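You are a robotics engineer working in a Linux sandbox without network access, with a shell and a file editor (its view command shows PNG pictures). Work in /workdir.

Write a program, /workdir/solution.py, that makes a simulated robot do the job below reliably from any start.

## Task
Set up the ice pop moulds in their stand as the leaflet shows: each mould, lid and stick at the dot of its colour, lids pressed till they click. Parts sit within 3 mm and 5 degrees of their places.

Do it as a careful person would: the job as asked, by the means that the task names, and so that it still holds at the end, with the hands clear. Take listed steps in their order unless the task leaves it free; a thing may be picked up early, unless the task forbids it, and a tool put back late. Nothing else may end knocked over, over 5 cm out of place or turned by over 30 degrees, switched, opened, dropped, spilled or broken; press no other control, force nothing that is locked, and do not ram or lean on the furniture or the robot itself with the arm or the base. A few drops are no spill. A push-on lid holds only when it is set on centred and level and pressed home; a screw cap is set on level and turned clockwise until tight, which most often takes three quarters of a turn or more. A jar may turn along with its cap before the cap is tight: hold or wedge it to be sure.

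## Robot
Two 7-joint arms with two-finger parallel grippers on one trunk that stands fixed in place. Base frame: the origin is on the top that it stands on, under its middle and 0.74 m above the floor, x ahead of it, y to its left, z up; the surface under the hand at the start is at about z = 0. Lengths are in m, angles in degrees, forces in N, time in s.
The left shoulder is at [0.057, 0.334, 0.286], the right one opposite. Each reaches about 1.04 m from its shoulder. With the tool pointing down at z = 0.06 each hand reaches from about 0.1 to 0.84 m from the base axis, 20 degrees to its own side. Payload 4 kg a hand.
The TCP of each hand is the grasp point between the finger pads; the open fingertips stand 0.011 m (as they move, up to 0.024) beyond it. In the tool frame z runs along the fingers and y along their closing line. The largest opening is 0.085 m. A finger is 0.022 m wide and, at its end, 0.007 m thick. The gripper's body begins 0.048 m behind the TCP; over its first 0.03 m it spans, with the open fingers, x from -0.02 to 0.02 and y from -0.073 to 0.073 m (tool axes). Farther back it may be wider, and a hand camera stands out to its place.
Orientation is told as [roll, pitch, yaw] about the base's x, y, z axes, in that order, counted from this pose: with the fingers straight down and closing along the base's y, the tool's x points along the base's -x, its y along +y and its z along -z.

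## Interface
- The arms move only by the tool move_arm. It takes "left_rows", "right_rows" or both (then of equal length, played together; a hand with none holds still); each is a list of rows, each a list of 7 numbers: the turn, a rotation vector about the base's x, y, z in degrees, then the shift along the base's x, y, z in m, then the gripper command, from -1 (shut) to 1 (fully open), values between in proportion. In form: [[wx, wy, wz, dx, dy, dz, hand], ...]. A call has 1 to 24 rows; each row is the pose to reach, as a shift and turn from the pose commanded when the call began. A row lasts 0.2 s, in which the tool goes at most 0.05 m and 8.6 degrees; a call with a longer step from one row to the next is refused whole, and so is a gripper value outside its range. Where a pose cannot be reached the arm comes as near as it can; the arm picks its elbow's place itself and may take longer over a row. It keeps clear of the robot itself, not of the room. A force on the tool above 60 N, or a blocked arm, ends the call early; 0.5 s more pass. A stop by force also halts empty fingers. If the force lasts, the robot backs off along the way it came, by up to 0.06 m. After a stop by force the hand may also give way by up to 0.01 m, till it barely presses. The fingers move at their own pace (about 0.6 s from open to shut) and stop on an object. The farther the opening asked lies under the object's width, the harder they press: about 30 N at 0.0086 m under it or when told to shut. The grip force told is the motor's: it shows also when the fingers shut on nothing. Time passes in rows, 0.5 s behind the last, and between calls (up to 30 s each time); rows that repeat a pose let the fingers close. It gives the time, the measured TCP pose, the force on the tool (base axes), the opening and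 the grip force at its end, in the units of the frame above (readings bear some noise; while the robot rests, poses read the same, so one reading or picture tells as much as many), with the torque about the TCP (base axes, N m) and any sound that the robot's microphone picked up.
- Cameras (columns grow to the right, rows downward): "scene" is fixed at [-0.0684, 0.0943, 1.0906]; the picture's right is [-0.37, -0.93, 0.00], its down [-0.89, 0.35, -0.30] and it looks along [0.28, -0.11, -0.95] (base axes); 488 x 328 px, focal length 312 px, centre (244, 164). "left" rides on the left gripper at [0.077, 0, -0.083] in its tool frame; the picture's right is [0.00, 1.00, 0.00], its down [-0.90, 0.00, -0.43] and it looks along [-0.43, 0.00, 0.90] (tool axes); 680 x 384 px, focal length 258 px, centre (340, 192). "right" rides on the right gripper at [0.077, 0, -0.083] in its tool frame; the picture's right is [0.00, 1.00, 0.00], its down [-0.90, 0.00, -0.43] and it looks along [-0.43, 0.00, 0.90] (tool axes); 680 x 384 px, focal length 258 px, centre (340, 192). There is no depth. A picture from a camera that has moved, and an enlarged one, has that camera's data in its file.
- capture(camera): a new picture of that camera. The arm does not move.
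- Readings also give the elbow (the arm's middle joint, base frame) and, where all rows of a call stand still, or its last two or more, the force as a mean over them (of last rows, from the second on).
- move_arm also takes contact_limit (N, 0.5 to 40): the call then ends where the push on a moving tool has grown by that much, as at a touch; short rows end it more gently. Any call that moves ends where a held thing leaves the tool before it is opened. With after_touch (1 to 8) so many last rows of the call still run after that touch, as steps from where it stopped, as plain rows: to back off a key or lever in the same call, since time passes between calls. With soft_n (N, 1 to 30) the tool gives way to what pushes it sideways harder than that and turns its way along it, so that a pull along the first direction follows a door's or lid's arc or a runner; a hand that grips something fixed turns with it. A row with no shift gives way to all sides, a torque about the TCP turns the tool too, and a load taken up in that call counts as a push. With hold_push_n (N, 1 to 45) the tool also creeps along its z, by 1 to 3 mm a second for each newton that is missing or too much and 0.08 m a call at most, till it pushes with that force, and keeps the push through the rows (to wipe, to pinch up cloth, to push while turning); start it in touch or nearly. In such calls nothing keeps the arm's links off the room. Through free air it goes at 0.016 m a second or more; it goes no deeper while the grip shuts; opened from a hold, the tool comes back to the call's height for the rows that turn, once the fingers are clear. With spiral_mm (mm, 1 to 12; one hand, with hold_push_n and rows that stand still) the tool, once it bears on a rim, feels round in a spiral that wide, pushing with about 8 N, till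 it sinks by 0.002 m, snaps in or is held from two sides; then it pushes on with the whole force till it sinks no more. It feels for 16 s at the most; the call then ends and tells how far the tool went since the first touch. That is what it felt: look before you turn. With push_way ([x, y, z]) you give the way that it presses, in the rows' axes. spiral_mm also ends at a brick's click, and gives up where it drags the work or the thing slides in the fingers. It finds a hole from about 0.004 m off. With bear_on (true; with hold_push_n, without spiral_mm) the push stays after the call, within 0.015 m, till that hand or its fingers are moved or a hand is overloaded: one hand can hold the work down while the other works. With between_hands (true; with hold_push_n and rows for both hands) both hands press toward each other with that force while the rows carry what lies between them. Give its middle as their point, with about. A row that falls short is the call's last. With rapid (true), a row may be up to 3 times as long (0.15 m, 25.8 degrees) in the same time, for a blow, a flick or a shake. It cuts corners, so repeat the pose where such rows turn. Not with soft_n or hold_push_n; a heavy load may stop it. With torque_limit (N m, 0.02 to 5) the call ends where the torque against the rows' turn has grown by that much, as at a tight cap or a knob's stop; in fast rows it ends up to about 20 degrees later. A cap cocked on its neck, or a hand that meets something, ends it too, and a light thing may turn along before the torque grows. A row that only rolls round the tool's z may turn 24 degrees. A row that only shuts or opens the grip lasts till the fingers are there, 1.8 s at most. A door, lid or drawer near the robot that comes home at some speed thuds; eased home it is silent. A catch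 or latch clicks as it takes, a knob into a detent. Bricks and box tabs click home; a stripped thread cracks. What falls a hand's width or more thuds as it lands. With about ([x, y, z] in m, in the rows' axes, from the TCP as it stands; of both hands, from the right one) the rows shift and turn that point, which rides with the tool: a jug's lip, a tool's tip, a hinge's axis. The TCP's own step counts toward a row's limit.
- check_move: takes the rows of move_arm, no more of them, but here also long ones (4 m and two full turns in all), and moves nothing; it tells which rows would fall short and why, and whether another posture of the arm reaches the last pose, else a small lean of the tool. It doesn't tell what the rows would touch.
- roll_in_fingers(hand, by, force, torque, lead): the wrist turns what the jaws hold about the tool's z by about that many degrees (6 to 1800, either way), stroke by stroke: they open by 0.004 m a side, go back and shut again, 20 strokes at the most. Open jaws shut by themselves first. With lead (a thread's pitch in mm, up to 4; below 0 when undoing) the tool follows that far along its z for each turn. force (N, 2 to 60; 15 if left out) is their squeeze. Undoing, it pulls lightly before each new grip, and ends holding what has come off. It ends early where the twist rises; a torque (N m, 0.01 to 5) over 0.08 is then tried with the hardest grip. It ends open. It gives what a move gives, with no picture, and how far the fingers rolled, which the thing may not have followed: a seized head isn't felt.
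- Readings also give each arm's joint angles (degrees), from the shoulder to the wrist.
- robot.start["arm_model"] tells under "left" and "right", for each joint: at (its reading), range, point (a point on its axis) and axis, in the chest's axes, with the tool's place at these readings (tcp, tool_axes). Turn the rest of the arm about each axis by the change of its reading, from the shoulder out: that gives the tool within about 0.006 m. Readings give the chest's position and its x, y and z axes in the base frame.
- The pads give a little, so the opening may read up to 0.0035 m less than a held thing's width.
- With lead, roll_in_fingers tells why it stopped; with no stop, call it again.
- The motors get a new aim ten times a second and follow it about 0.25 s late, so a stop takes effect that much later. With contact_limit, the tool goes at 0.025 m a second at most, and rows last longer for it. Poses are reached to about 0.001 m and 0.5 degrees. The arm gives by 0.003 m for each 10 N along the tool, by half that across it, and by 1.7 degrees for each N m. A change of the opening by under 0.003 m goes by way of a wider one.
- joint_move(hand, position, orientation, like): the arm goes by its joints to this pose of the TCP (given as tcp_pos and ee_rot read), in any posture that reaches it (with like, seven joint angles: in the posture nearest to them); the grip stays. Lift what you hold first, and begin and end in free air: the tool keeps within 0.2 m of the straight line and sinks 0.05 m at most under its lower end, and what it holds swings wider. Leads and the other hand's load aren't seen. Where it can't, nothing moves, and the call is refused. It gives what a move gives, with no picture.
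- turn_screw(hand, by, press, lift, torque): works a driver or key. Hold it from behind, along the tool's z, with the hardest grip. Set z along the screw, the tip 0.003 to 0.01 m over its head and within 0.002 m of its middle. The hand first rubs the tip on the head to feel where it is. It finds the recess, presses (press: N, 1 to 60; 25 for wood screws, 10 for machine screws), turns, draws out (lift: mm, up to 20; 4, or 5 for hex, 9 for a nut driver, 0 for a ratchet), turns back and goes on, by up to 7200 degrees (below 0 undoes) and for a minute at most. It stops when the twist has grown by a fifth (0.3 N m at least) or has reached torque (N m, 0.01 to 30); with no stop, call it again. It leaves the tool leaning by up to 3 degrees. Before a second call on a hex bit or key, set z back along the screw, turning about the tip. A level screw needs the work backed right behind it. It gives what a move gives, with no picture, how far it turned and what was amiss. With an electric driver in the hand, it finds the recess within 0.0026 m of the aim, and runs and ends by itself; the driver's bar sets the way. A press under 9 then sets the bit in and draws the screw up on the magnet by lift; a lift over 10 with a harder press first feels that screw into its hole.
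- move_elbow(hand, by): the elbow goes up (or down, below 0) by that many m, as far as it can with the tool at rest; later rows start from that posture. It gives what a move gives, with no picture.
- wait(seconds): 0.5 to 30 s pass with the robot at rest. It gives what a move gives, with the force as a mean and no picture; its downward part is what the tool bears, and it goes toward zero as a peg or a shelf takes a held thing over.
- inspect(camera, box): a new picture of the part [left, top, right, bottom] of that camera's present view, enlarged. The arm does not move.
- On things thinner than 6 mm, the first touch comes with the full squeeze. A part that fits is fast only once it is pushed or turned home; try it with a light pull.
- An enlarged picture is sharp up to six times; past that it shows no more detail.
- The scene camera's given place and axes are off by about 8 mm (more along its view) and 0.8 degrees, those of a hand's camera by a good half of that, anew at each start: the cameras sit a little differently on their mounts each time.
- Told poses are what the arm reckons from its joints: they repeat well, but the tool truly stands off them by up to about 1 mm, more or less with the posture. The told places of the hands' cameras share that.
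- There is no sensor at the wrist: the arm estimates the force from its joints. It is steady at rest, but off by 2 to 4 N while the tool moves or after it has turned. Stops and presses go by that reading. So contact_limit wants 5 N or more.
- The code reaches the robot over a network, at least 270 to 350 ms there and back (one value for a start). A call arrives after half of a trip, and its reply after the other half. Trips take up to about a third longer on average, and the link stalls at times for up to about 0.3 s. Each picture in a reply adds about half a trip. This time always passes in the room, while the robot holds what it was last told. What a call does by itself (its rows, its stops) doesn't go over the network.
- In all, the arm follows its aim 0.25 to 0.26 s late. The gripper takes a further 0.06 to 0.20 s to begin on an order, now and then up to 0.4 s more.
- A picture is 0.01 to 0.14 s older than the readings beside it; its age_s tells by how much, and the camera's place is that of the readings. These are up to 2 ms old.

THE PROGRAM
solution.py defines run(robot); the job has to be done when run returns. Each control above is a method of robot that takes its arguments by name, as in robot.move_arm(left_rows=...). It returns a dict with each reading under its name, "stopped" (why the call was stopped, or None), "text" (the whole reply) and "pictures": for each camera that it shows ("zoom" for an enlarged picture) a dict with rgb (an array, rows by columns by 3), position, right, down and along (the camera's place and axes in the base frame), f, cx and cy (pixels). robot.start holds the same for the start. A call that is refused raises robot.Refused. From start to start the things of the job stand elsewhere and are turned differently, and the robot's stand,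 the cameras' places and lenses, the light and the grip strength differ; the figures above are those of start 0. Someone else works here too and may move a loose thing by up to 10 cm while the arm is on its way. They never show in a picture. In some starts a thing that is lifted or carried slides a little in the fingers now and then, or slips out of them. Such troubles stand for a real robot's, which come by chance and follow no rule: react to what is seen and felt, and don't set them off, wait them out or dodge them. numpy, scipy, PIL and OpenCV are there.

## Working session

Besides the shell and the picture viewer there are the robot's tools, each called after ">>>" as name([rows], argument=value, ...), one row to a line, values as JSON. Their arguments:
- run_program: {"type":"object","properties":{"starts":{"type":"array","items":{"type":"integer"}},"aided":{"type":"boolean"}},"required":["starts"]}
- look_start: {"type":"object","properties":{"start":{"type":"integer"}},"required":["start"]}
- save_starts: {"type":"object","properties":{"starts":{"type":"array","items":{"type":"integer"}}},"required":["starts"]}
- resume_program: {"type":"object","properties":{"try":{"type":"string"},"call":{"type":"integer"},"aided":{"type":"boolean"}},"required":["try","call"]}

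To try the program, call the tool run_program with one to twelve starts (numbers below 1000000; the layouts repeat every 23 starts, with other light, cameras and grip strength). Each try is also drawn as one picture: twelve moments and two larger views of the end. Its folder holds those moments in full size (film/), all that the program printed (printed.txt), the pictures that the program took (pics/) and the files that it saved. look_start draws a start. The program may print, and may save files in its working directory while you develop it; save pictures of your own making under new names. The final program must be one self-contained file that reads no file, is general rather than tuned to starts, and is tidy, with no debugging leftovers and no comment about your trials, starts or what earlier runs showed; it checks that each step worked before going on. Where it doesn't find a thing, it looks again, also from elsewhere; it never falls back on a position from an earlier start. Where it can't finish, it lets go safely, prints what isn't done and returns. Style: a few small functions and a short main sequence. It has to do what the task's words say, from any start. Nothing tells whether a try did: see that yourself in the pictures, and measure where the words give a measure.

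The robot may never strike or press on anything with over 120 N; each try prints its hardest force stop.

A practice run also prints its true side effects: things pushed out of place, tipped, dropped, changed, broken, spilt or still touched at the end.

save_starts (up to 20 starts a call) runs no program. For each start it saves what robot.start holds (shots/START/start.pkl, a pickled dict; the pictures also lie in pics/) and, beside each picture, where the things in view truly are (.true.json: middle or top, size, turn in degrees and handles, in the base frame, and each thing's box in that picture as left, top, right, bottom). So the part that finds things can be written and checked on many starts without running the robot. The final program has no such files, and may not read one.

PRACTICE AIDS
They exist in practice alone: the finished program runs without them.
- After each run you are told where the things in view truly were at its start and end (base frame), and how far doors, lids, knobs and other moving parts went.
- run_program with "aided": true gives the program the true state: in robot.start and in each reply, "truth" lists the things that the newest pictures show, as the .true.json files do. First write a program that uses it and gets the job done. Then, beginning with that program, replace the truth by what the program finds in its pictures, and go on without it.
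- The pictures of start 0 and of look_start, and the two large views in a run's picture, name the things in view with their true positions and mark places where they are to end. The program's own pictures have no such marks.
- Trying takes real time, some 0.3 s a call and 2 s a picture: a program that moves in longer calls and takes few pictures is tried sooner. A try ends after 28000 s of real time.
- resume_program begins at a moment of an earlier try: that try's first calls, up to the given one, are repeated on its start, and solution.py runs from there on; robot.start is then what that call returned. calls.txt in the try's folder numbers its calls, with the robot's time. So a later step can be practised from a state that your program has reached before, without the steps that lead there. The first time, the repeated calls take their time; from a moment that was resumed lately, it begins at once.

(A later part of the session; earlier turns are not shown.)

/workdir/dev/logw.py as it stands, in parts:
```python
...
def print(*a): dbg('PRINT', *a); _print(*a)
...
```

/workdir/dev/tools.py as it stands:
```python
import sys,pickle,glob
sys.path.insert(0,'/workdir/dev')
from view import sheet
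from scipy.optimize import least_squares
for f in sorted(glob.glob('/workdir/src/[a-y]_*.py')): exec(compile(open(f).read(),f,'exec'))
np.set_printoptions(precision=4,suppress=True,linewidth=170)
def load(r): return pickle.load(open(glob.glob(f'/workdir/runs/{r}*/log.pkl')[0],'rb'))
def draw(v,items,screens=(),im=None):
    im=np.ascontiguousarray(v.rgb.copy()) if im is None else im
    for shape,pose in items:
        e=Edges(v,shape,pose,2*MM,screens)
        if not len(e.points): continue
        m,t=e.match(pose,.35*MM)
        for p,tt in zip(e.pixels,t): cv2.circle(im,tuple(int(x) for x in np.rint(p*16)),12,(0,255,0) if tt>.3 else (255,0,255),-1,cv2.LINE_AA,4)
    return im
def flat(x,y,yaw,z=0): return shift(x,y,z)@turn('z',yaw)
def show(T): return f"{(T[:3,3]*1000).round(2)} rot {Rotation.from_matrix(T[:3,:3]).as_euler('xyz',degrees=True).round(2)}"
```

```bash
cd /workdir/dev; python3 ov.py 022_start203 "[43,59,72,77]" 2 1.0; sed -n 43,60p ../runs/022_start203/calls.txt | tr '\n' ';'; python3 - <<'E'
import pickle
d=pickle.load(open('/workdir/runs/022_start203/log.pkl','rb'))
for i in range(42,60):
    n,kw,r=d['log'][i]
    if 'left_opening' in r: print(i+1,n,r['left_opening'],r['left_force'],r['left_ft_torque'],r['left_finger_force'])
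E
```

```text
43 125.5 s inspect;44 127.6 s move_arm;45 129.2 s move_arm;46 130.6 s move_arm;47 133.1 s joint_move;48 135.2 s joint_move;49 136.2 s move_arm;50 136.5 s capture;51 137.7 s move_arm;52 140.0 s joint_move;53 142.2 s joint_move;54 143.1 s move_arm;55 143.4 s capture;56 144.9 s joint_move;57 146.1 s joint_move;58 147.1 s move_arm;59 147.4 s inspect;60 148.8 s move_arm;44 move_arm 0.0579 [0.2, -0.8, 0.0] [0.08, 0.07, -0.01] 35.4
45 move_arm 0.0579 [-1.4, -1.0, -2.0] [0.36, -0.06, -0.02] 35.6
46 move_arm 0.0579 [-0.3, 1.1, -0.9] [-0.03, -0.15, -0.06] 36.3
47 joint_move 0.0579 [-1.3, 0.8, -3.1] [-0.1, -0.31, 0.09] 35.6
48 joint_move 0.0584 [10.2, -21.3, 1.2] [0.0, -0.13, -0.7] 35.6
49 move_arm 0.0589 [11.2, -23.4, -0.6] [-0.18, -0.12, -0.75] 35.5
51 move_arm 0.0589 [10.8, -23.8, 0.6] [-0.33, -0.07, -0.67] 35.9
52 joint_move 0.0584 [-1.1, -0.8, -2.2] [-0.04, -0.25, 0.09] 34.9
53 joint_move 0.0584 [0.7, -0.9, -1.7] [0.23, 0.0, 0.12] 35.5
54 move_arm 0.0584 [-0.4, -0.9, 0.8] [0.22, -0.1, 0.0] 35.9
56 joint_move 0.0584 [1.8, 0.1, -1.3] [0.04, 0.3, 0.09] 35.9
57 joint_move 0.0584 [0.8, -1.4, -1.9] [0.32, 0.02, 0.04] 36.0
58 move_arm 0.0584 [0.0, -1.0, 0.8] [0.17, -0.15, 0.11] 35.6
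60 move_arm 0.0584 [-0.8, -0.9, 1.0] [0.15, -0.28, 0.08] 35.9
```

View /workdir/dev/a.png

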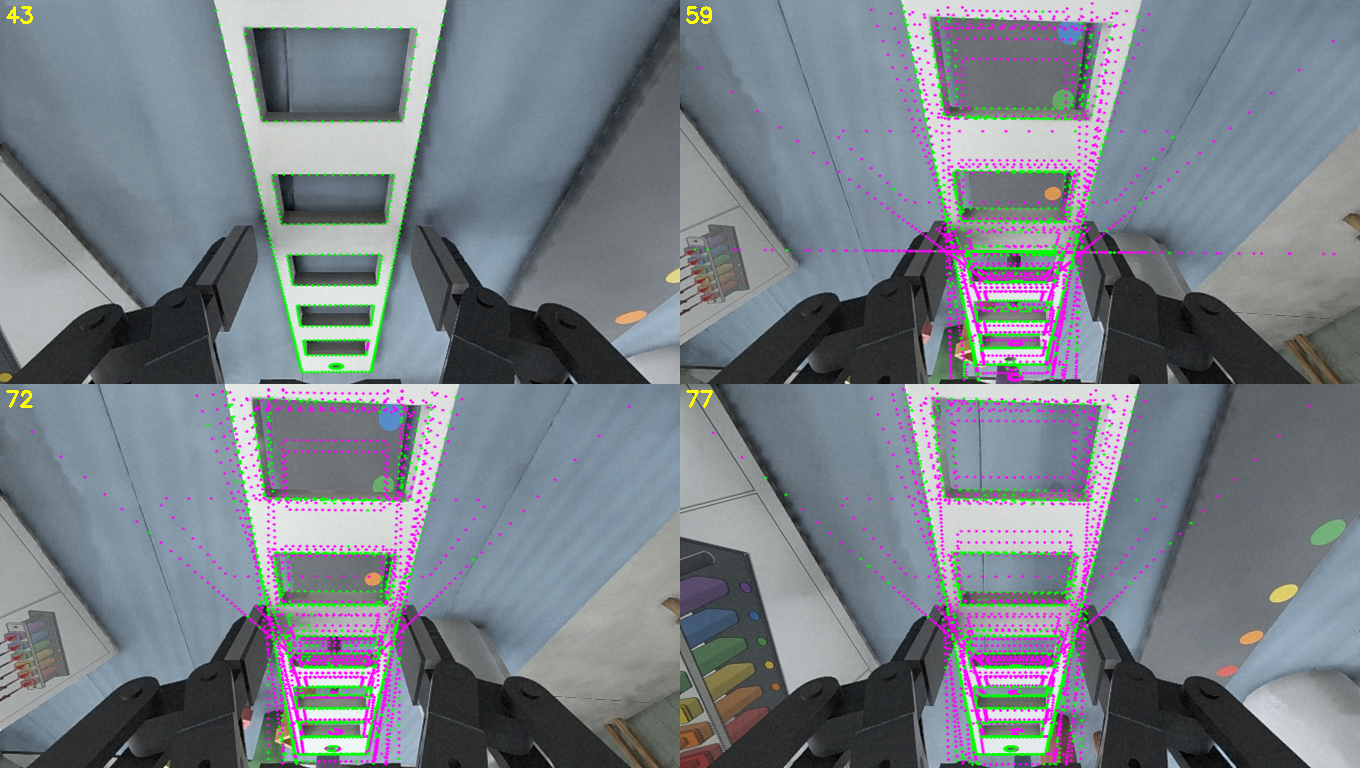

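```bash
cd /workdir/dev; cat > forces.py <<'E'
import pickle,glob,sys,re,numpy as np
for d in sorted(glob.glob(f'/workdir/runs/{sys.argv[1]}*'),key=lambda d:int(d.split('start')[-1])):
    try: D=pickle.load(open(d+'/log.pkl','rb'))
    except Exception: continue
    ch=[(int(l[1:].split()[0]),' '.join(l.split()[4:9])) for l in open(d+'/notes.txt') if '====' in l]
    print('##',d.split('/')[-1], 'hardest', [l for l in [r['text'] for n,k,r in D['log'] if isinstance(r,dict) and 'hardest press' in r.get('text','')][-1:] for l in l.split('\n') if 'hardest' in l])
    for i,(n,kw,r) in enumerate(D['log']):
        if isinstance(r,dict) and 'left_force' in r and n in('move_arm','joint_move'):
            for h in('left','right'):
                F=np.array(r[h+'_force'])
                if np.linalg.norm(F)>float(sys.argv[2]): print('  ',i+1,n,kw.get('contact_limit'),h,F,r[h+'_tcp_pos'],r[h+'_opening'],([c for k,c in ch if k<=i] or [''])[-1])
E
python3 forces.py 022 7.5; python3 forces.py 016 7.5;
```

```text
## 022_start200 hardest []
## 022_start201 hardest []
   6 joint_move None left [ 3.7  6.6 -3. ] [0.3449, 0.406, 0.7226] 0.0504 
   10 joint_move None left [ 2.4  6.5 -4.6] [0.3667, 0.2667, 0.3793] 0.0504 
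   16 joint_move None left [ 1.4  7.4 -3.2] [0.3785, -0.0246, 0.3851] 0.0504 
   21 joint_move None left [ 2.4  4.9 -6.7] [0.3446, 0.4065, 0.7219] 0.0504 
   22 joint_move None left [ 2.1  5.  -6.3] [0.345, 0.4062, 0.7219] 0.0504 
   23 joint_move None left [ 2.4  5.4 -6.6] [0.345, 0.4063, 0.7219] 0.0504 
   25 joint_move None left [ 2.4  5.1 -6.7] [0.345, 0.4062, 0.7219] 0.0504 
   26 joint_move None left [ 2.7  4.6 -6.8] [0.345, 0.4062, 0.7219] 0.0504 
   28 joint_move None left [ 3.   5.1 -6.3] [0.345, 0.4062, 0.7219] 0.0504 
   29 joint_move None left [ 2.8  5.4 -6.4] [0.345, 0.4062, 0.7219] 0.0504 
   31 joint_move None left [ 3.7  6.1 -4.8] [0.345, 0.4062, 0.7219] 0.0504 
   32 joint_move None left [ 3.4  6.7 -4.9] [0.345, 0.4062, 0.7219] 0.0504 
   35 move_arm None left [ 4.   6.7 -5. ] [0.345, 0.4062, 0.7219] 0.0504 plate right w58 o72 lean0
   36 joint_move None left [ 4.3  7.1 -5. ] [0.3449, 0.4062, 0.7219] 0.0504 plate right w58 o72 lean0
   37 joint_move None left [ 5.2  5.8 -4.5] [0.3449, 0.4062, 0.7219] 0.0504 plate right w58 o72 lean0
   38 move_arm None left [ 5.   5.8 -4.2] [0.3449, 0.4062, 0.7219] 0.0504 plate right w58 o72 lean0
   40 move_arm 8.0 left [ 5.2  5.7 -4.5] [0.345, 0.4062, 0.7219] 0.0504 plate right w58 o72 lean0
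   42 move_arm None left [ 5.1  5.7 -4.5] [0.345, 0.4062, 0.7219] 0.0504 plate right w58 o72 lean0
   43 move_arm None left [ 5.2  5.5 -4.5] [0.345, 0.4062, 0.7218] 0.0504 plate right w58 o72 lean0
   44 move_arm None left [ 5.1  5.9 -4.3] [0.345, 0.4062, 0.7218] 0.0504 plate right w58 o72 lean0
   45 joint_move None left [ 5.1  5.9 -4.2] [0.345, 0.4062, 0.7218] 0.0504 plate right w58 o72 lean0
   46 joint_move None left [ 4.7  6.4 -3.8] [0.345, 0.4062, 0.7218] 0.0504 plate right w58 o72 lean0
   47 move_arm None left [ 4.6  6.5 -3.8] [0.345, 0.4062, 0.7219] 0.0504 plate right w58 o72 lean0
   49 move_arm None left [ 5.1  6.3 -3.7] [0.345, 0.4062, 0.7219] 0.0504 plate right w58 o72 lean0
   50 joint_move None left [ 4.1  6.  -3.8] [0.345, 0.4062, 0.7218] 0.0504 plate right w58 o72 lean0
   51 joint_move None left [ 3.8  6.2 -4.5] [0.345, 0.4062, 0.7218] 0.0504 plate right w58 o72 lean0
   52 move_arm None left [ 3.7  6.3 -4.6] [0.345, 0.4062, 0.7219] 0.0504 plate right w58 o72 lean0
   54 joint_move None left [ 3.6  6.6 -4.8] [0.345, 0.4062, 0.7219] 0.0504 plate right w58 o72 lean0
   55 joint_move None left [ 3.6  6.9 -5. ] [0.345, 0.4062, 0.7219] 0.0504 plate right w58 o72 lean0
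   56 move_arm None left [ 3.9  7.  -4.6] [0.345, 0.4062, 0.7218] 0.0504 plate right w58 o72 lean0
   58 move_arm 8.0 left [ 3.5  6.7 -4.8] [0.345, 0.4062, 0.7219] 0.0504 plate right w58 o72 lean0
   60 move_arm 8.0 left [ 3.1  7.2 -5.1] [0.345, 0.4062, 0.7219] 0.0504 plate right w58 o72 lean0
   61 move_arm None left [ 3.1  7.  -5. ] [0.345, 0.4062, 0.7219] 0.0504 plate right w58 o72 lean0
   62 move_arm None left [ 3.4  7.  -4.8] [0.345, 0.4062, 0.7218] 0.0504 plate right w58 o72 lean0
   64 joint_move None left [ 3.7  7.3 -4.4] [0.345, 0.4062, 0.7218] 0.0504 red mould left w50 o64
   65 joint_move None left [ 3.9  7.1 -4.9] [0.345, 0.4062, 0.7218] 0.0504 red mould left w50 o64
   66 move_arm None left [ 3.8  7.2 -5.4] [0.3449, 0.4062, 0.7219] 0.0644 red mould left w50 o64
   67 joint_move None left [ 2.8  5.9 -3.8] [0.4956, 0.2607, 0.4347] 0.0644 red mould left w50 o64
## 022_start202 hardest []
## 022_start203 hardest []
   48 joint_move None left [ 10.2 -21.3   1.2] [0.1463, 0.1468, 0.1514] 0.0584 plate left w58 o72 lean12
   49 move_arm None left [ 11.2 -23.4  -0.6] [0.1459, 0.1486, 0.1432] 0.0589 plate left w58 o72 lean12
   51 move_arm None left [ 10.8 -23.8   0.6] [0.1462, 0.1496, 0.1544] 0.0589 plate left w58 o72 lean12
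   62 joint_move None left [  7.9 -15.3  -0.6] [0.1462, 0.1509, 0.1512] 0.0584 plate left w58 o72 lean12
   63 move_arm None left [ 10.9 -23.4   1. ] [0.1443, 0.1536, 0.1466] 0.0592 plate left w58 o72 lean12
   108 joint_move None right [ 10.2 -15.2  -0.5] [0.1488, 0.1521, 0.1439] 0.0579 plate right w58 o72 lean0
   109 move_arm None right [ 13.2 -26.1  -1.7] [0.1453, 0.1537, 0.1389] 0.0592 plate right w58 o72 lean0
   111 move_arm None right [ 12.  -26.   -4.4] [0.1443, 0.1541, 0.151] 0.0592 plate right w58 o72 lean0
## 022_start204 hardest []
   344 joint_move None left [3.2 9.4 4.7] [0.0065, -0.2477, 0.1175] 0.038 blue lid left w24 o38
   345 move_arm None left [2.2 9.1 4.3] [0.0073, -0.2472, 0.0875] 0.038 blue lid left w24 o38
   354 joint_move None left [-1.  -7.4 -3.3] [0.2535, -0.0933, 0.2682] 0.024 blue lid left w24 o38
## 022_start205 hardest []
   5 joint_move None right [-7.  -1.8  7.3] [0.345, -0.4069, 0.7216] 0.05 
   6 joint_move None right [-6.5 -2.3  5.1] [0.3448, -0.4069, 0.7217] 0.05 
   7 joint_move None right [-5.6 -2.3  5.2] [0.3448, -0.4069, 0.7217] 0.05 
   8 joint_move None right [-6.5 -2.6  5.3] [0.3449, -0.4068, 0.7217] 0.05 
   10 joint_move None left [-0.2 -4.8  6.9] [0.3672, 0.2672, 0.3796] 0.0505 
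   13 joint_move None left [-0.7 -3.8  6.5] [0.3698, 0.1285, 0.3814] 0.0505 
   13 joint_move None right [-7.3 -0.8  4. ] [0.3449, -0.4068, 0.7217] 0.05 
   14 joint_move None right [-8.2 -1.5  4.1] [0.3448, -0.4069, 0.7217] 0.05 
   16 joint_move None left [-0.1 -5.5  5.5] [0.3785, -0.025, 0.3848] 0.0505 
   16 joint_move None right [-6.8 -3.3  3.7] [0.3449, -0.4069, 0.7217] 0.05 
   17 joint_move None right [-6.3 -3.4  4.2] [0.3448, -0.4069, 0.7217] 0.05 
   20 joint_move None right [-6.6 -2.1  3.9] [0.3449, -0.4068, 0.7217] 0.05 
   21 joint_move None right [-7.2 -3.7  4.2] [0.3449, -0.4069, 0.7217] 0.05 
   25 joint_move None right [-8.  -0.4  5. ] [0.3666, -0.2672, 0.3793] 0.05 
   26 joint_move None right [-6.4  0.4  6.2] [0.36, -0.1999, 0.38] 0.05 
   31 joint_move None right [-5.5  0.   5.3] [0.3786, 0.0251, 0.3848] 0.05 
   32 joint_move None right [-4.9 -0.6  5.8] [0.3799, 0.0998, 0.3802] 0.05 
   173 joint_move None right [ 5.1 -0.7 -8. ] [0.0735, 0.2055, 0.1467] 0.064 purple mould right w50 o64
   181 joint_move None right [-4.9 -0.4  8.1] [0.2942, -0.2545, 0.2221] 0.05 purple mould right w50 o64
   182 move_arm None right [-5.3 -0.7  6.7] [0.2948, -0.253, 0.215] 0.05 purple mould right w50 o64
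   244 joint_move None left [ 0.6 -5.7  5.8] [0.1551, -0.2545, 0.1945] 0.0285 yellow lid left w14 o28
   245 move_arm None left [-0.5 -4.2  6.4] [0.1555, -0.2549, 0.0872] 0.0285 yellow lid left w14 o28
   405 joint_move None left [-0.2  5.5 -5.1] [0.7122, 0.2502, 0.4584] 0.0853 red stick left w14 o28
## 022_start206 hardest []
   25 joint_move None left [ 5.  -5.1  2.6] [0.3456, 0.4069, 0.7225] 0.0504 
   26 joint_move None left [ 5.  -5.5  2.9] [0.3456, 0.4069, 0.7225] 0.0504 
## 022_start207 hardest []
   5 joint_move None left [-3.8  7.  -0.8] [0.345, 0.4067, 0.7222] 0.0504 
   6 joint_move None left [-4.1  7.  -1. ] [0.3452, 0.4066, 0.722] 0.0504 
   7 joint_move None left [-5.2  6.4 -1.9] [0.3956, 0.3756, 0.5428] 0.0504 
   11 joint_move None left [-5.7  4.2 -4.4] [0.3604, 0.2, 0.3799] 0.0504 
   13 joint_move None left [-5.7  5.3 -4.3] [0.3705, 0.1287, 0.3816] 0.0504 
   16 joint_move None left [-4.9  5.3 -3.4] [0.3791, -0.0246, 0.3846] 0.0504 
   21 joint_move None left [-3.1  7.3 -0.9] [0.3443, 0.4066, 0.7226] 0.0504 
   22 joint_move None left [-3.2  6.7 -1.5] [0.3452, 0.4064, 0.7223] 0.0504 
   25 joint_move None left [-4.5  6.5 -1.2] [0.3452, 0.4064, 0.7223] 0.0504 
   26 joint_move None left [-4.7  6.6 -1.6] [0.3452, 0.4064, 0.7223] 0.0504 
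   28 joint_move None left [-4.8  7.1 -0.9] [0.3452, 0.4064, 0.7223] 0.0504 
   29 joint_move None left [-4.3  6.9 -1.3] [0.3452, 0.4064, 0.7223] 0.0504 
   31 joint_move None left [-4.3  7.9 -1.4] [0.3452, 0.4064, 0.7223] 0.0504 
   32 joint_move None left [-3.9  7.6 -0.7] [0.3452, 0.4064, 0.7223] 0.0504 
   35 move_arm None left [-3.2  8.  -0.6] [0.3452, 0.4064, 0.7223] 0.0504 plate right w58 o72 lean0
   36 joint_move None left [-3.1  8.  -1.5] [0.3451, 0.4063, 0.7224] 0.0504 plate right w58 o72 lean0
   37 joint_move None left [-3.6  7.3 -1.2] [0.3451, 0.4063, 0.7224] 0.0504 plate right w58 o72 lean0
   38 move_arm None left [-3.6  7.3 -1.5] [0.3451, 0.4064, 0.7224] 0.0504 plate right w58 o72 lean0
   40 move_arm 8.0 left [-3.8  8.  -1.3] [0.3452, 0.4064, 0.7223] 0.0504 plate right w58 o72 lean0
   42 move_arm None left [-3.   7.6 -1. ] [0.3452, 0.4063, 0.7223] 0.0504 plate right w58 o72 lean0
   43 move_arm None left [-3.7  7.3 -1.3] [0.3452, 0.4064, 0.7223] 0.0504 plate right w58 o72 lean0
   44 move_arm None left [-2.9  7.  -1. ] [0.3452, 0.4063, 0.7223] 0.0504 plate right w58 o72 lean0
   45 joint_move None left [-3.3  7.  -0.8] [0.3452, 0.4063, 0.7223] 0.0504 plate right w58 o72 lean0
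   46 joint_move None left [-2.8  7.2 -1.3] [0.3452, 0.4064, 0.7223] 0.0504 plate right w58 o72 lean0
   47 move_arm None left [-3.2  7.2 -1.2] [0.3452, 0.4064, 0.7223] 0.0504 plate right w58 o72 lean0
   49 joint_move None left [-3.9  7.3 -1.1] [0.3452, 0.4064, 0.7223] 0.0504 plate right w58 o72 lean0
   50 joint_move None left [-3.5  7.3 -1.3] [0.3452, 0.4063, 0.7223] 0.0504 plate right w58 o72 lean0
   51 move_arm None left [-3.2  7.4 -1.4] [0.3451, 0.4064, 0.7224] 0.0504 plate right w58 o72 lean0
   53 joint_move None left [-3.5  7.8 -2.2] [0.3451, 0.4064, 0.7224] 0.0504 plate right w58 o72 lean0
   54 joint_move None left [-3.2  7.  -1.9] [0.3451, 0.4064, 0.7224] 0.0504 plate right w58 o72 lean0
   55 move_arm None left [-3.   7.2 -2. ] [0.3452, 0.4064, 0.7223] 0.0504 plate right w58 o72 lean0
   57 move_arm 8.0 left [-2.9  7.9 -1.9] [0.3451, 0.4064, 0.7224] 0.0504 plate right w58 o72 lean0
   59 move_arm 8.0 left [-3.2  8.  -1.6] [0.3452, 0.4064, 0.7223] 0.0504 plate right w58 o72 lean0
   60 move_arm None left [-3.2  8.3 -1.6] [0.3451, 0.4064, 0.7223] 0.0504 plate right w58 o72 lean0
   61 move_arm None left [-3.5  7.8 -1.5] [0.3452, 0.4063, 0.7223] 0.0504 plate right w58 o72 lean0
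   63 joint_move None left [-4.   6.8 -1.7] [0.3452, 0.4064, 0.7223] 0.0504 red mould left w50 o64
   64 joint_move None left [-3.8  7.5 -1.8] [0.3452, 0.4063, 0.7223] 0.0504 red mould left w50 o64
   65 move_arm None left [-3.9  7.1 -2.4] [0.3451, 0.4063, 0.7223] 0.0644 red mould left w50 o64
   66 joint_move None left [-4.4  6.4 -2.1] [0.4958, 0.243, 0.4359] 0.0644 red mould left w50 o64
## 022_start208 hardest []
   5 joint_move None left [-0.8  4.4 -7.2] [0.3448, 0.4061, 0.7227] 0.0503 
   6 joint_move None left [-1.  4. -8.] [0.345, 0.4062, 0.7225] 0.0503 
   16 joint_move None left [-1.7  5.1 -6.1] [0.3786, -0.0242, 0.3849] 0.0503 
   20 joint_move None left [-1.4  4.6 -5.8] [0.4849, 0.1831, 0.577] 0.0503 
   21 joint_move None left [-2.3  3.8 -7.9] [0.3443, 0.4069, 0.7227] 0.0503 
   22 joint_move None left [-1.6  3.1 -8. ] [0.3447, 0.4065, 0.7225] 0.0503 
   23 joint_move None left [-1.8  3.1 -7.8] [0.3447, 0.4065, 0.7225] 0.0503 
   25 joint_move None left [-2.4  2.7 -7.3] [0.3447, 0.4065, 0.7225] 0.0503 
   26 joint_move None left [-2.7  2.8 -7.7] [0.3447, 0.4065, 0.7225] 0.0503 
   28 joint_move None left [-2.8  3.1 -7. ] [0.3447, 0.4065, 0.7225] 0.0503 
   29 joint_move None left [-2.7  3.  -7.5] [0.3447, 0.4065, 0.7225] 0.0503 
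   31 joint_move None left [-2.2  2.8 -7.6] [0.3447, 0.4065, 0.7225] 0.0503 
   32 joint_move None left [-2.6  3.1 -7.7] [0.3447, 0.4065, 0.7225] 0.0503 
   35 move_arm None left [-2.7  3.1 -8.3] [0.3447, 0.4065, 0.7225] 0.0503 plate right w58 o72 lean0
   36 joint_move None left [-2.7  3.1 -8.2] [0.3447, 0.4065, 0.7225] 0.0503 plate right w58 o72 lean0
   37 joint_move None left [-3.1  4.  -8.2] [0.3446, 0.4065, 0.7225] 0.0503 plate right w58 o72 lean0
   38 move_arm None left [-2.3  3.7 -7.5] [0.3447, 0.4065, 0.7225] 0.0503 plate right w58 o72 lean0
   40 move_arm 8.0 left [-2.5  3.9 -6.9] [0.3447, 0.4065, 0.7225] 0.0503 plate right w58 o72 lean0
   42 move_arm None left [-2.9  3.7 -6.8] [0.3447, 0.4065, 0.7225] 0.0503 plate right w58 o72 lean0
   43 move_arm None left [-2.9  3.8 -6.8] [0.3447, 0.4065, 0.7225] 0.0503 plate right w58 o72 lean0
   44 move_arm None left [-2.7  4.  -6.4] [0.3447, 0.4065, 0.7225] 0.0503 plate right w58 o72 lean0
   45 joint_move None left [-3.   4.4 -6.6] [0.3447, 0.4065, 0.7225] 0.0503 plate right w58 o72 lean0
   46 joint_move None left [-3.2  4.6 -6.5] [0.3447, 0.4065, 0.7225] 0.0503 plate right w58 o72 lean0
   47 move_arm None left [-3.3  5.1 -6.6] [0.3447, 0.4065, 0.7225] 0.0503 plate right w58 o72 lean0
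   49 move_arm None left [-3.6  5.1 -6.5] [0.3447, 0.4065, 0.7225] 0.0503 plate right w58 o72 lean0
   50 joint_move None left [-3.7  5.2 -6.6] [0.3447, 0.4065, 0.7224] 0.0503 plate right w58 o72 lean0
   51 joint_move None left [-3.   4.9 -6.4] [0.3447, 0.4065, 0.7224] 0.0503 plate right w58 o72 lean0
   52 move_arm None left [-2.9  4.9 -6.4] [0.3447, 0.4065, 0.7225] 0.0503 plate right w58 o72 lean0
   54 joint_move None left [-2.2  4.7 -6.3] [0.3446, 0.4065, 0.7225] 0.0503 plate right w58 o72 lean0
   55 joint_move None left [-2.4  4.3 -6.5] [0.3447, 0.4065, 0.7225] 0.0503 plate right w58 o72 lean0
   56 move_arm None left [-2.2  4.5 -6.9] [0.3447, 0.4065, 0.7225] 0.0503 plate right w58 o72 lean0
   58 move_arm 8.0 left [-2.1  4.2 -7.3] [0.3447, 0.4065, 0.7225] 0.0503 plate right w58 o72 lean0
   60 move_arm 8.0 left [-1.8  4.1 -7.4] [0.3447, 0.4065, 0.7225] 0.0503 plate right w58 o72 lean0
   61 move_arm None left [-1.7  4.1 -7.6] [0.3447, 0.4065, 0.7225] 0.0503 plate right w58 o72 lean0
   62 move_arm None left [-1.4  4.2 -7.6] [0.3447, 0.4065, 0.7225] 0.0503 plate right w58 o72 lean0
   64 joint_move None left [-1.   4.2 -7.5] [0.3448, 0.4064, 0.7225] 0.0503 red mould left w50 o64
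   65 joint_move None left [-1.2  4.1 -7.2] [0.3447, 0.4065, 0.7224] 0.0503 red mould left w50 o64
   66 move_arm None left [-1.2  4.  -7.7] [0.3447, 0.4065, 0.7225] 0.0644 red mould left w50 o64
   180 joint_move None left [ 3.4  0.7 -6.8] [0.345, 0.4065, 0.7226] 0.0562 purple mould right w29 o43
   202 move_arm None left [ 4.1  3.  -5.6] [0.345, 0.4064, 0.7226] 0.0281 red lid left w14 o28
   262 joint_move None left [-3.2  6.5 -3.5] [0.2797, 0.0113, 0.1648] 0.014 yellow lid left w14 o28
## 022_start209 hardest []
## 022_start210 hardest []
   16 joint_move None left [ 6.8 -2.2  5.9] [0.3783, -0.0244, 0.3848] 0.0505 
   23 joint_move None left [ 4.4 -5.5  3.8] [0.3455, 0.4066, 0.722] 0.0505 
   25 joint_move None left [ 4.5 -5.8  4. ] [0.3455, 0.4066, 0.722] 0.0505 
   26 joint_move None left [ 4.2 -5.9  3.6] [0.3455, 0.4066, 0.722] 0.0505 
   28 joint_move None left [ 3.8 -5.9  3.3] [0.3455, 0.4066, 0.722] 0.0505 
   49 joint_move None left [ 4.1 -5.8  3.1] [0.3455, 0.4066, 0.7221] 0.0505 plate right w58 o72 lean0
   53 joint_move None left [ 3.9 -6.   2.5] [0.3455, 0.4066, 0.722] 0.0505 plate right w58 o72 lean0
   54 joint_move None left [ 4.  -6.   2.7] [0.3456, 0.4066, 0.722] 0.0505 plate right w58 o72 lean0
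< truncated lines 174-660 >
...[0.3454, 0.4064, 0.7218] 0.0204 blue stick right w6 o20
   441 move_arm 8.0 left [ 7.5 -4.3 -3.1] [0.3453, 0.4064, 0.7219] 0.0204 blue stick right w6 o20
   443 move_arm 8.0 left [ 7.  -5.  -3.3] [0.3453, 0.4064, 0.7219] 0.0204 blue stick right w6 o20
   444 move_arm None left [ 7.1 -5.  -3.4] [0.3453, 0.4064, 0.7219] 0.0204 blue stick right w6 o20
   445 move_arm None left [ 7.1 -5.  -3.1] [0.3454, 0.4064, 0.7219] 0.0204 blue stick right w6 o20
   447 move_arm None left [ 6.9 -4.9 -3. ] [0.3453, 0.4064, 0.7219] 0.0204 purple stick right w6 o20
   448 joint_move None left [ 6.9 -4.8 -3.3] [0.3453, 0.4064, 0.7219] 0.0204 purple stick right w6 o20
   449 joint_move None left [ 6.3 -4.6 -3.1] [0.3453, 0.4063, 0.722] 0.0204 purple stick right w6 o20
   451 move_arm 8.0 left [ 6.7 -4.9 -2.3] [0.3453, 0.4064, 0.7219] 0.0204 purple stick right w6 o20
   453 move_arm None left [ 7.  -4.8 -2.5] [0.3453, 0.4064, 0.7219] 0.0204 purple stick right w6 o20
   454 move_arm None left [ 7.  -4.4 -2.5] [0.3454, 0.4064, 0.7218] 0.0204 purple stick right w6 o20
   455 move_arm None left [ 6.7 -3.4 -2.6] [0.3454, 0.4064, 0.7219] 0.0204 purple stick right w6 o20
   456 joint_move None left [ 7.6 -4.4 -2.5] [0.3454, 0.4065, 0.7218] 0.0204 purple stick right w6 o20
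   457 joint_move None left [ 7.3 -4.  -2.8] [0.3454, 0.4064, 0.7218] 0.0204 purple stick right w6 o20
   460 move_arm 8.0 left [ 6.7 -4.1 -3.5] [0.3453, 0.4064, 0.7219] 0.0204 purple stick right w6 o20
   462 move_arm 8.0 left [ 7.  -3.2 -3.5] [0.3453, 0.4064, 0.7219] 0.0204 purple stick right w6 o20
   463 move_arm None left [ 7.  -3.4 -3.6] [0.3453, 0.4064, 0.7219] 0.0204 purple stick right w6 o20
   464 move_arm None left [ 7.2 -3.8 -3.8] [0.3454, 0.4064, 0.7219] 0.0204 purple stick right w6 o20
   466 joint_move None left [ 6.8 -4.4 -4.2] [0.3454, 0.4064, 0.7218] 0.0204 purple stick right w6 o20
   467 joint_move None left [ 6.2 -4.7 -3.9] [0.3454, 0.4064, 0.7218] 0.0204 purple stick right w6 o20
## 016_start8 hardest []
   6 joint_move None left [-3.6 -7.5  0.3] [0.3448, 0.4064, 0.7227] 0.0504 
   7 joint_move None left [-4.5 -7.4 -1.2] [0.3955, 0.3744, 0.543] 0.0504 
   10 joint_move None left [-4.8 -7.   0.2] [0.3668, 0.2672, 0.3792] 0.0504 
   11 joint_move None left [-4.3 -7.9  2.1] [0.3599, 0.2001, 0.38] 0.0504 
   13 joint_move None left [-6.3 -5.9  1.4] [0.3701, 0.1288, 0.3816] 0.0504 
   14 joint_move None left [-5.8 -5.3 -0.6] [0.3599, 0.05, 0.38] 0.0504 
   16 joint_move None left [-5.  -5.7  1.8] [0.3779, -0.025, 0.3845] 0.0504 
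   20 joint_move None left [-5.9 -8.6  1.2] [0.485, 0.1821, 0.5774] 0.0504 
   21 joint_move None left [-3.6 -7.3  1.2] [0.3443, 0.4066, 0.7227] 0.0504 
   22 joint_move None left [-2.4 -7.3  0.9] [0.3447, 0.4063, 0.7226] 0.0504 
   23 joint_move None left [-3.5 -7.6  0.9] [0.3447, 0.4063, 0.7226] 0.0504 
   25 joint_move None left [-1.9 -8.3  2. ] [0.3447, 0.4063, 0.7226] 0.0504 
   26 joint_move None left [-4.1 -9.   0.9] [0.3447, 0.4063, 0.7226] 0.0504 
   28 joint_move None left [-4.8 -8.4  0.1] [0.3447, 0.4063, 0.7226] 0.0504 
   29 joint_move None left [-3.8 -7.7  2.4] [0.3447, 0.4063, 0.7226] 0.0504 
   31 joint_move None left [-3.2 -9.1  1.2] [0.3447, 0.4063, 0.7226] 0.0504 
   32 joint_move None left [-3.  -8.6  1.5] [0.3448, 0.4063, 0.7226] 0.0504 
   35 move_arm None left [-4.1 -6.8  1.8] [0.3447, 0.4063, 0.7226] 0.0504 plate right w58 o72 lean0
   36 joint_move None left [-3.9 -6.7  0.8] [0.3447, 0.4062, 0.7226] 0.0504 plate right w58 o72 lean0
   37 joint_move None left [-4.9 -8.6  1.4] [0.3447, 0.4062, 0.7226] 0.0504 plate right w58 o72 lean0
   38 move_arm None left [ -3.7 -10.9   1.4] [0.3447, 0.4063, 0.7226] 0.0504 plate right w58 o72 lean0
   40 move_arm 8.0 left [-4.9 -9.9 -0.3] [0.3447, 0.4063, 0.7226] 0.0504 plate right w58 o72 lean0
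   42 move_arm None left [-5.  -7.8  0.3] [0.3447, 0.4063, 0.7226] 0.0504 plate right w58 o72 lean0
   43 move_arm None left [-4.7 -8.   0.5] [0.3448, 0.4063, 0.7226] 0.0504 plate right w58 o72 lean0
   44 move_arm None left [-2.7 -8.5 -1. ] [0.3448, 0.4062, 0.7226] 0.0504 plate right w58 o72 lean0
   45 joint_move None left [-4.4 -7.5  1.9] [0.3447, 0.4063, 0.7226] 0.0504 plate right w58 o72 lean0
   46 joint_move None left [-4.4 -7.7  2. ] [0.3447, 0.4062, 0.7226] 0.0504 plate right w58 o72 lean0
   47 move_arm None left [-4.2 -7.5  1.3] [0.3447, 0.4063, 0.7226] 0.0504 plate right w58 o72 lean0
   49 joint_move None left [-5.7 -8.6  1.4] [0.3447, 0.4063, 0.7226] 0.0504 plate right w58 o72 lean0
   50 joint_move None left [-5.9 -9.1 -0.1] [0.3447, 0.4063, 0.7226] 0.0504 plate right w58 o72 lean0
   51 move_arm None left [-5.5 -8.2  0.1] [0.3448, 0.4063, 0.7226] 0.0504 plate right w58 o72 lean0
   53 joint_move None left [-5.7 -8.7  0.8] [0.3448, 0.4063, 0.7226] 0.0504 plate right w58 o72 lean0
   54 joint_move None left [-4.7 -9.1 -0.3] [0.3448, 0.4063, 0.7226] 0.0504 plate right w58 o72 lean0
   55 move_arm None left [-5.1 -9.7 -0.5] [0.3447, 0.4063, 0.7226] 0.0504 plate right w58 o72 lean0
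   57 move_arm 8.0 left [-4.2 -9.7  0.6] [0.3447, 0.4063, 0.7226] 0.0504 plate right w58 o72 lean0
   59 move_arm 8.0 left [ -5.4 -10.4   0.7] [0.3447, 0.4063, 0.7226] 0.0504 plate right w58 o72 lean0
   61 move_arm 8.0 left [-5.1 -9.4 -0.1] [0.3448, 0.4063, 0.7226] 0.0504 plate right w58 o72 lean0
   63 move_arm 8.0 left [-4.9 -8.7 -0.7] [0.3447, 0.4063, 0.7226] 0.0504 plate right w58 o72 lean0
   65 move_arm 8.0 left [-4.8 -9.4 -0.1] [0.3447, 0.4063, 0.7226] 0.0504 plate right w58 o72 lean0
   66 move_arm 8.0 left [-5.5 -8.5 -0.5] [0.3447, 0.4063, 0.7226] 0.0504 plate right w58 o72 lean0
   67 move_arm None left [-4.9 -8.5 -0.3] [0.3447, 0.4063, 0.7226] 0.0504 plate right w58 o72 lean0
   68 move_arm None left [-6.  -8.6 -0.8] [0.3448, 0.4062, 0.7226] 0.0504 plate right w58 o72 lean0
   71 joint_move None left [-2.5 -7.3  0.6] [0.3448, 0.4062, 0.7226] 0.0504 red mould left w50 o64
   73 joint_move None left [-6.5 -9.3  0.7] [0.5121, 0.254, 0.4441] 0.0643 red mould left w50 o64
   257 move_arm None left [ 2.1 -7.2  0.7] [0.3454, 0.4061, 0.7219] 0.056 red lid right w14 o28
   348 joint_move None left [-2.7 -7.2 -0.8] [0.3452, 0.406, 0.7226] 0.038 yellow lid right w24 o38
   354 joint_move None left [-3.5 -6.5  1.8] [0.3452, 0.406, 0.7226] 0.038 yellow lid right w24 o38
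   356 move_arm None left [-4.  -6.8  1.7] [0.3451, 0.406, 0.7226] 0.038 yellow lid right w24 o38
   358 move_arm 8.0 left [-4.4 -7.1  0.3] [0.3452, 0.406, 0.7226] 0.038 yellow lid right w24 o38
   359 move_arm None left [-3.9 -7.7 -0.1] [0.3452, 0.406, 0.7226] 0.038 yellow lid right w24 o38
   360 move_arm None left [-3.5 -8.8 -0.6] [0.3453, 0.406, 0.7226] 0.038 yellow lid right w24 o38
   361 move_arm None left [-5.1 -6.9 -0.3] [0.3453, 0.4059, 0.7226] 0.038 yellow lid right w24 o38
   375 joint_move None left [-2.3 -7.5  1.2] [0.3452, 0.4059, 0.7226] 0.038 yellow lid left w24 o38
   376 move_arm None left [-2.  -7.3  0.9] [0.3452, 0.4059, 0.7226] 0.038 yellow lid left w24 o38
   377 joint_move None left [-1.8 -7.6  1.1] [0.3452, 0.406, 0.7226] 0.038 yellow lid left w24 o38
   408 joint_move None left [-4.7 -6.3 -0.6] [0.3597, 0.2001, 0.3794] 0.038 yellow lid left w24 o38
   413 joint_move None left [-4.1 -6.7 -1. ] [0.3788, -0.0248, 0.3846] 0.038 yellow lid left w24 o38
   416 joint_move None left [-3.3 -7.4  0.9] [0.4848, 0.1821, 0.5769] 0.038 yellow lid right w24 o38
   419 joint_move None left [-4.5 -6.6 -0.1] [0.3448, 0.4061, 0.7218] 0.038 yellow lid right w24 o38
   420 joint_move None left [-5.1 -7.8 -0.7] [0.3448, 0.406, 0.7218] 0.038 yellow lid right w24 o38
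   421 move_arm None left [-2.4 -8.2 -1. ] [0.3448, 0.4061, 0.7218] 0.038 yellow lid right w24 o38
   423 move_arm 8.0 left [-2.2 -8.3 -0.3] [0.3448, 0.4061, 0.7218] 0.038 yellow lid right w24 o38
   425 move_arm None left [-2.1 -8.1  0. ] [0.3448, 0.4061, 0.7218] 0.038 yellow lid right w24 o38
   426 move_arm None left [-2.  -8.9 -0.7] [0.3449, 0.4061, 0.7218] 0.038 yellow lid right w24 o38
   428 joint_move None left [-2.1 -7.5 -1.9] [0.3448, 0.4061, 0.7218] 0.038 yellow lid right w24 o38
   429 joint_move None left [-1.5 -7.6 -1.8] [0.3448, 0.4061, 0.7218] 0.038 yellow lid right w24 o38
   432 move_arm None left [-1.8 -7.7 -1.5] [0.3448, 0.4061, 0.7218] 0.038 yellow lid right w24 o38
   435 joint_move None left [-1.9 -7.6 -0.8] [0.3449, 0.4061, 0.7218] 0.038 yellow lid right w24 o38
   441 move_arm None left [-2.  -7.6 -1.7] [0.3449, 0.4061, 0.7218] 0.038 yellow lid right w24 o38
   442 move_arm None left [-3.4 -8.7 -0.5] [0.3449, 0.406, 0.7218] 0.038 yellow lid right w24 o38
   443 joint_move None left [ -4.2 -10.6   0. ] [0.3448, 0.4061, 0.7218] 0.038 yellow lid right w24 o38
   444 joint_move None left [-2.6 -8.3  0.1] [0.3448, 0.4061, 0.7218] 0.038 yellow lid right w24 o38
   450 joint_move None left [-3.7 -6.9 -1.8] [0.3448, 0.4061, 0.7218] 0.038 yellow lid right w24 o38
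   453 joint_move None left [-1.8 -7.3  0.9] [0.3448, 0.4061, 0.7218] 0.038 yellow lid right w24 o38
   455 joint_move None left [-4.8 -7.3 -1. ] [0.3449, 0.406, 0.7218] 0.038 yellow lid left w24 o38
   456 joint_move None left [-2.9 -7.2 -0.8] [0.3449, 0.4061, 0.7218] 0.038 yellow lid left w24 o38
   458 joint_move None left [-3.8 -6.6 -0.1] [0.3448, 0.4061, 0.7218] 0.038 yellow lid left w24 o38
   471 move_arm None left [-3.3 -6.8  0.1] [0.2583, -0.0973, 0.1666] 0.024 yellow lid left w24 o38
   533 joint_move None left [-6.5 -2.2 -5.3] [0.4154, 0.2061, 0.082] 0.0281 yellow lid left w14 o28
   557 move_arm None left [ 1.5 -7.7  1.8] [0.3448, 0.4065, 0.722] 0.02 green lid right w24 o38
   560 move_arm None left [ 0.  -7.4  2.8] [0.3446, 0.4065, 0.7221] 0.02 green lid right w24 o38
   565 move_arm None left [ 1.  -7.8  2.1] [0.3448, 0.4065, 0.722] 0.02 green lid right w24 o38
   566 move_arm None left [-0.5 -9.   0.4] [0.3448, 0.4065, 0.722] 0.02 green lid right w24 o38
   567 joint_move None left [-0.3 -9.1  0.6] [0.3447, 0.4065, 0.722] 0.02 green lid right w24 o38
   568 joint_move None left [-0.7 -8.6  1.5] [0.3447, 0.4065, 0.722] 0.02 green lid right w24 o38
   573 move_arm 8.0 left [-0.7 -7.8  3.3] [0.3447, 0.4064, 0.722] 0.02 green lid right w24 o38
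   575 move_arm 8.0 left [-0.1 -8.3  3.3] [0.3447, 0.4065, 0.722] 0.02 green lid right w24 o38
   577 move_arm 8.0 left [-0.3 -8.1  2.2] [0.3447, 0.4065, 0.722] 0.02 green lid right w24 o38
   579 move_arm 8.0 left [-0.2 -7.7  2.1] [0.3447, 0.4065, 0.7221] 0.02 green lid right w24 o38
   591 move_arm 8.0 left [-0.9 -7.1  2.8] [0.3447, 0.4065, 0.7221] 0.02 blue lid right w14 o28
   594 move_arm None left [ 0.5 -7.8  1.8] [0.3448, 0.4065, 0.722] 0.02 blue lid right w14 o28
   595 move_arm None left [ 1.3 -6.8  3.1] [0.3448, 0.4065, 0.722] 0.02 blue lid right w14 o28
   596 joint_move None left [ 0.4 -7.3  2. ] [0.3447, 0.4065, 0.722] 0.02 blue lid right w14 o28
   597 joint_move None left [ 1.5 -8.7  1.5] [0.3447, 0.4065, 0.722] 0.02 blue lid right w14 o28
   600 move_arm 8.0 left [ 1.8 -8.8  1.9] [0.3447, 0.4065, 0.7221] 0.02 blue lid right w14 o28
   602 move_arm 8.0 left [ 1.3 -7.5  1.5] [0.3447, 0.4065, 0.7221] 0.02 blue lid right w14 o28
   603 move_arm 17.5 left [ 0.3 -7.6  0.4] [0.3447, 0.4065, 0.7221] 0.02 blue lid right w14 o28
   609 joint_move None left [-0.7 -8.4  2.4] [0.3446, 0.4064, 0.7221] 0.02 purple lid right w24 o38
   611 move_arm None left [ 2.3 -7.3  1.8] [0.3446, 0.4065, 0.7221] 0.02 purple lid right w24 o38
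   615 move_arm None left [ 1.1 -6.8  3.2] [0.3447, 0.4065, 0.722] 0.02 purple lid right w24 o38
   617 move_arm None left [ 0.7 -7.2  2.5] [0.3448, 0.4064, 0.722] 0.02 purple lid right w24 o38
   622 move_arm 8.0 left [ 2.3 -7.3  0.5] [0.3447, 0.4065, 0.7221] 0.02 purple lid right w24 o38
   630 move_arm None left [ 1.9 -7.6  3. ] [0.3448, 0.4065, 0.722] 0.02 purple lid right w24 o38
   633 joint_move None left [ 1.7 -7.5  3.6] [0.3447, 0.4065, 0.7221] 0.02 red stick right w6 o20
   653 move_arm None left [-0.7 -7.8  0.3] [0.3447, 0.4065, 0.7221] 0.02 orange stick right w6 o20
   663 joint_move None left [-0.2 -7.9  1.8] [0.3447, 0.4065, 0.722] 0.02 orange stick right w6 o20
   664 joint_move None left [ 2.2 -8.4  3.2] [0.3447, 0.4065, 0.722] 0.02 orange stick right w6 o20
   665 move_arm None left [ 0.4 -8.   2.8] [0.3447, 0.4065, 0.722] 0.02 orange stick right w6 o20
   668 move_arm 8.0 left [ 1.9 -8.3  2.8] [0.3447, 0.4065, 0.7221] 0.02 orange stick right w6 o20
   675 joint_move None left [ 1.  -7.3  2.6] [0.3447, 0.4065, 0.7221] 0.02 yellow stick right w6 o20
   680 move_arm None left [ 0.8 -7.4  1.4] [0.3447, 0.4065, 0.7221] 0.02 yellow stick right w6 o20
   682 move_arm None left [ 0.  -7.9  1.2] [0.3448, 0.4065, 0.722] 0.02 yellow stick right w6 o20
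   683 joint_move None left [ 0.1 -7.8  1.2] [0.3447, 0.4065, 0.722] 0.02 yellow stick right w6 o20
   684 joint_move None left [ 1.9 -7.5  0.9] [0.3447, 0.4065, 0.722] 0.02 yellow stick right w6 o20
   687 move_arm 8.0 left [ 1.4 -7.3  1.4] [0.3447, 0.4065, 0.7221] 0.02 yellow stick right w6 o20
   695 joint_move None left [-1.1 -7.2  3.8] [0.3446, 0.4064, 0.7221] 0.02 green stick right w6 o20
   699 move_arm None left [ 0.8 -6.8  3.8] [0.3447, 0.4065, 0.7221] 0.02 green stick right w6 o20
   703 joint_move None left [ 2.3 -7.6  0.3] [0.3447, 0.4065, 0.722] 0.02 green stick right w6 o20
   706 move_arm 8.0 left [ 2.2 -7.5  0.1] [0.3447, 0.4065, 0.7221] 0.02 green stick right w6 o20
   708 move_arm 8.0 left [-1.  -8.7 -0.2] [0.3447, 0.4065, 0.7221] 0.02 green stick right w6 o20
   709 move_arm None left [-0.6 -8.8 -0.1] [0.3447, 0.4065, 0.7221] 0.02 green stick right w6 o20
   710 move_arm None left [-1.1 -7.6  0. ] [0.3448, 0.4065, 0.722] 0.02 green stick right w6 o20
   712 move_arm None left [-1.5 -7.9  0.4] [0.3447, 0.4065, 0.722] 0.02 blue stick right w6 o20
   714 joint_move None left [-1.  -7.6  0.4] [0.3447, 0.4064, 0.7221] 0.02 blue stick right w6 o20
   722 joint_move None left [ 1.3 -6.5  4.5] [0.3447, 0.4065, 0.722] 0.02 blue stick right w6 o20
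   732 joint_move None left [ 0.2 -7.6  1.4] [0.3447, 0.4064, 0.7221] 0.02 purple stick right w6 o20
   740 joint_move None left [ 0.5 -7.4  2.2] [0.3448, 0.4065, 0.722] 0.02 purple stick right w6 o20
## 016_start11 hardest []
## 016_start14 hardest []
## 016_start16 hardest []
   130 joint_move None left [ 3.7 -6.6  0.6] [0.3451, 0.4061, 0.7226] 0.056 yellow mould right w50 o64
   213 joint_move None left [ 4.5 -6.   1.9] [0.3453, 0.4064, 0.7223] 0.0348 red lid right w24 o38
   237 move_arm None left [ 5.2 -4.   3.9] [0.3453, 0.4063, 0.7222] 0.0348 red lid right w24 o38
   239 move_arm None left [ 5.2 -4.2  3.9] [0.3453, 0.4064, 0.7223] 0.0348 orange lid right w14 o28
   241 joint_move None left [ 4.2 -5.5  3.4] [0.3453, 0.4064, 0.7223] 0.0348 orange lid right w14 o28
   264 move_arm None left [ 5.3 -3.9  3.6] [0.3453, 0.4064, 0.7222] 0.0348 orange lid right w14 o28
   316 move_arm 8.0 left [ 1.4 -7.2  2. ] [0.345, 0.4065, 0.7224] 0.0299 green lid right w14 o28
```

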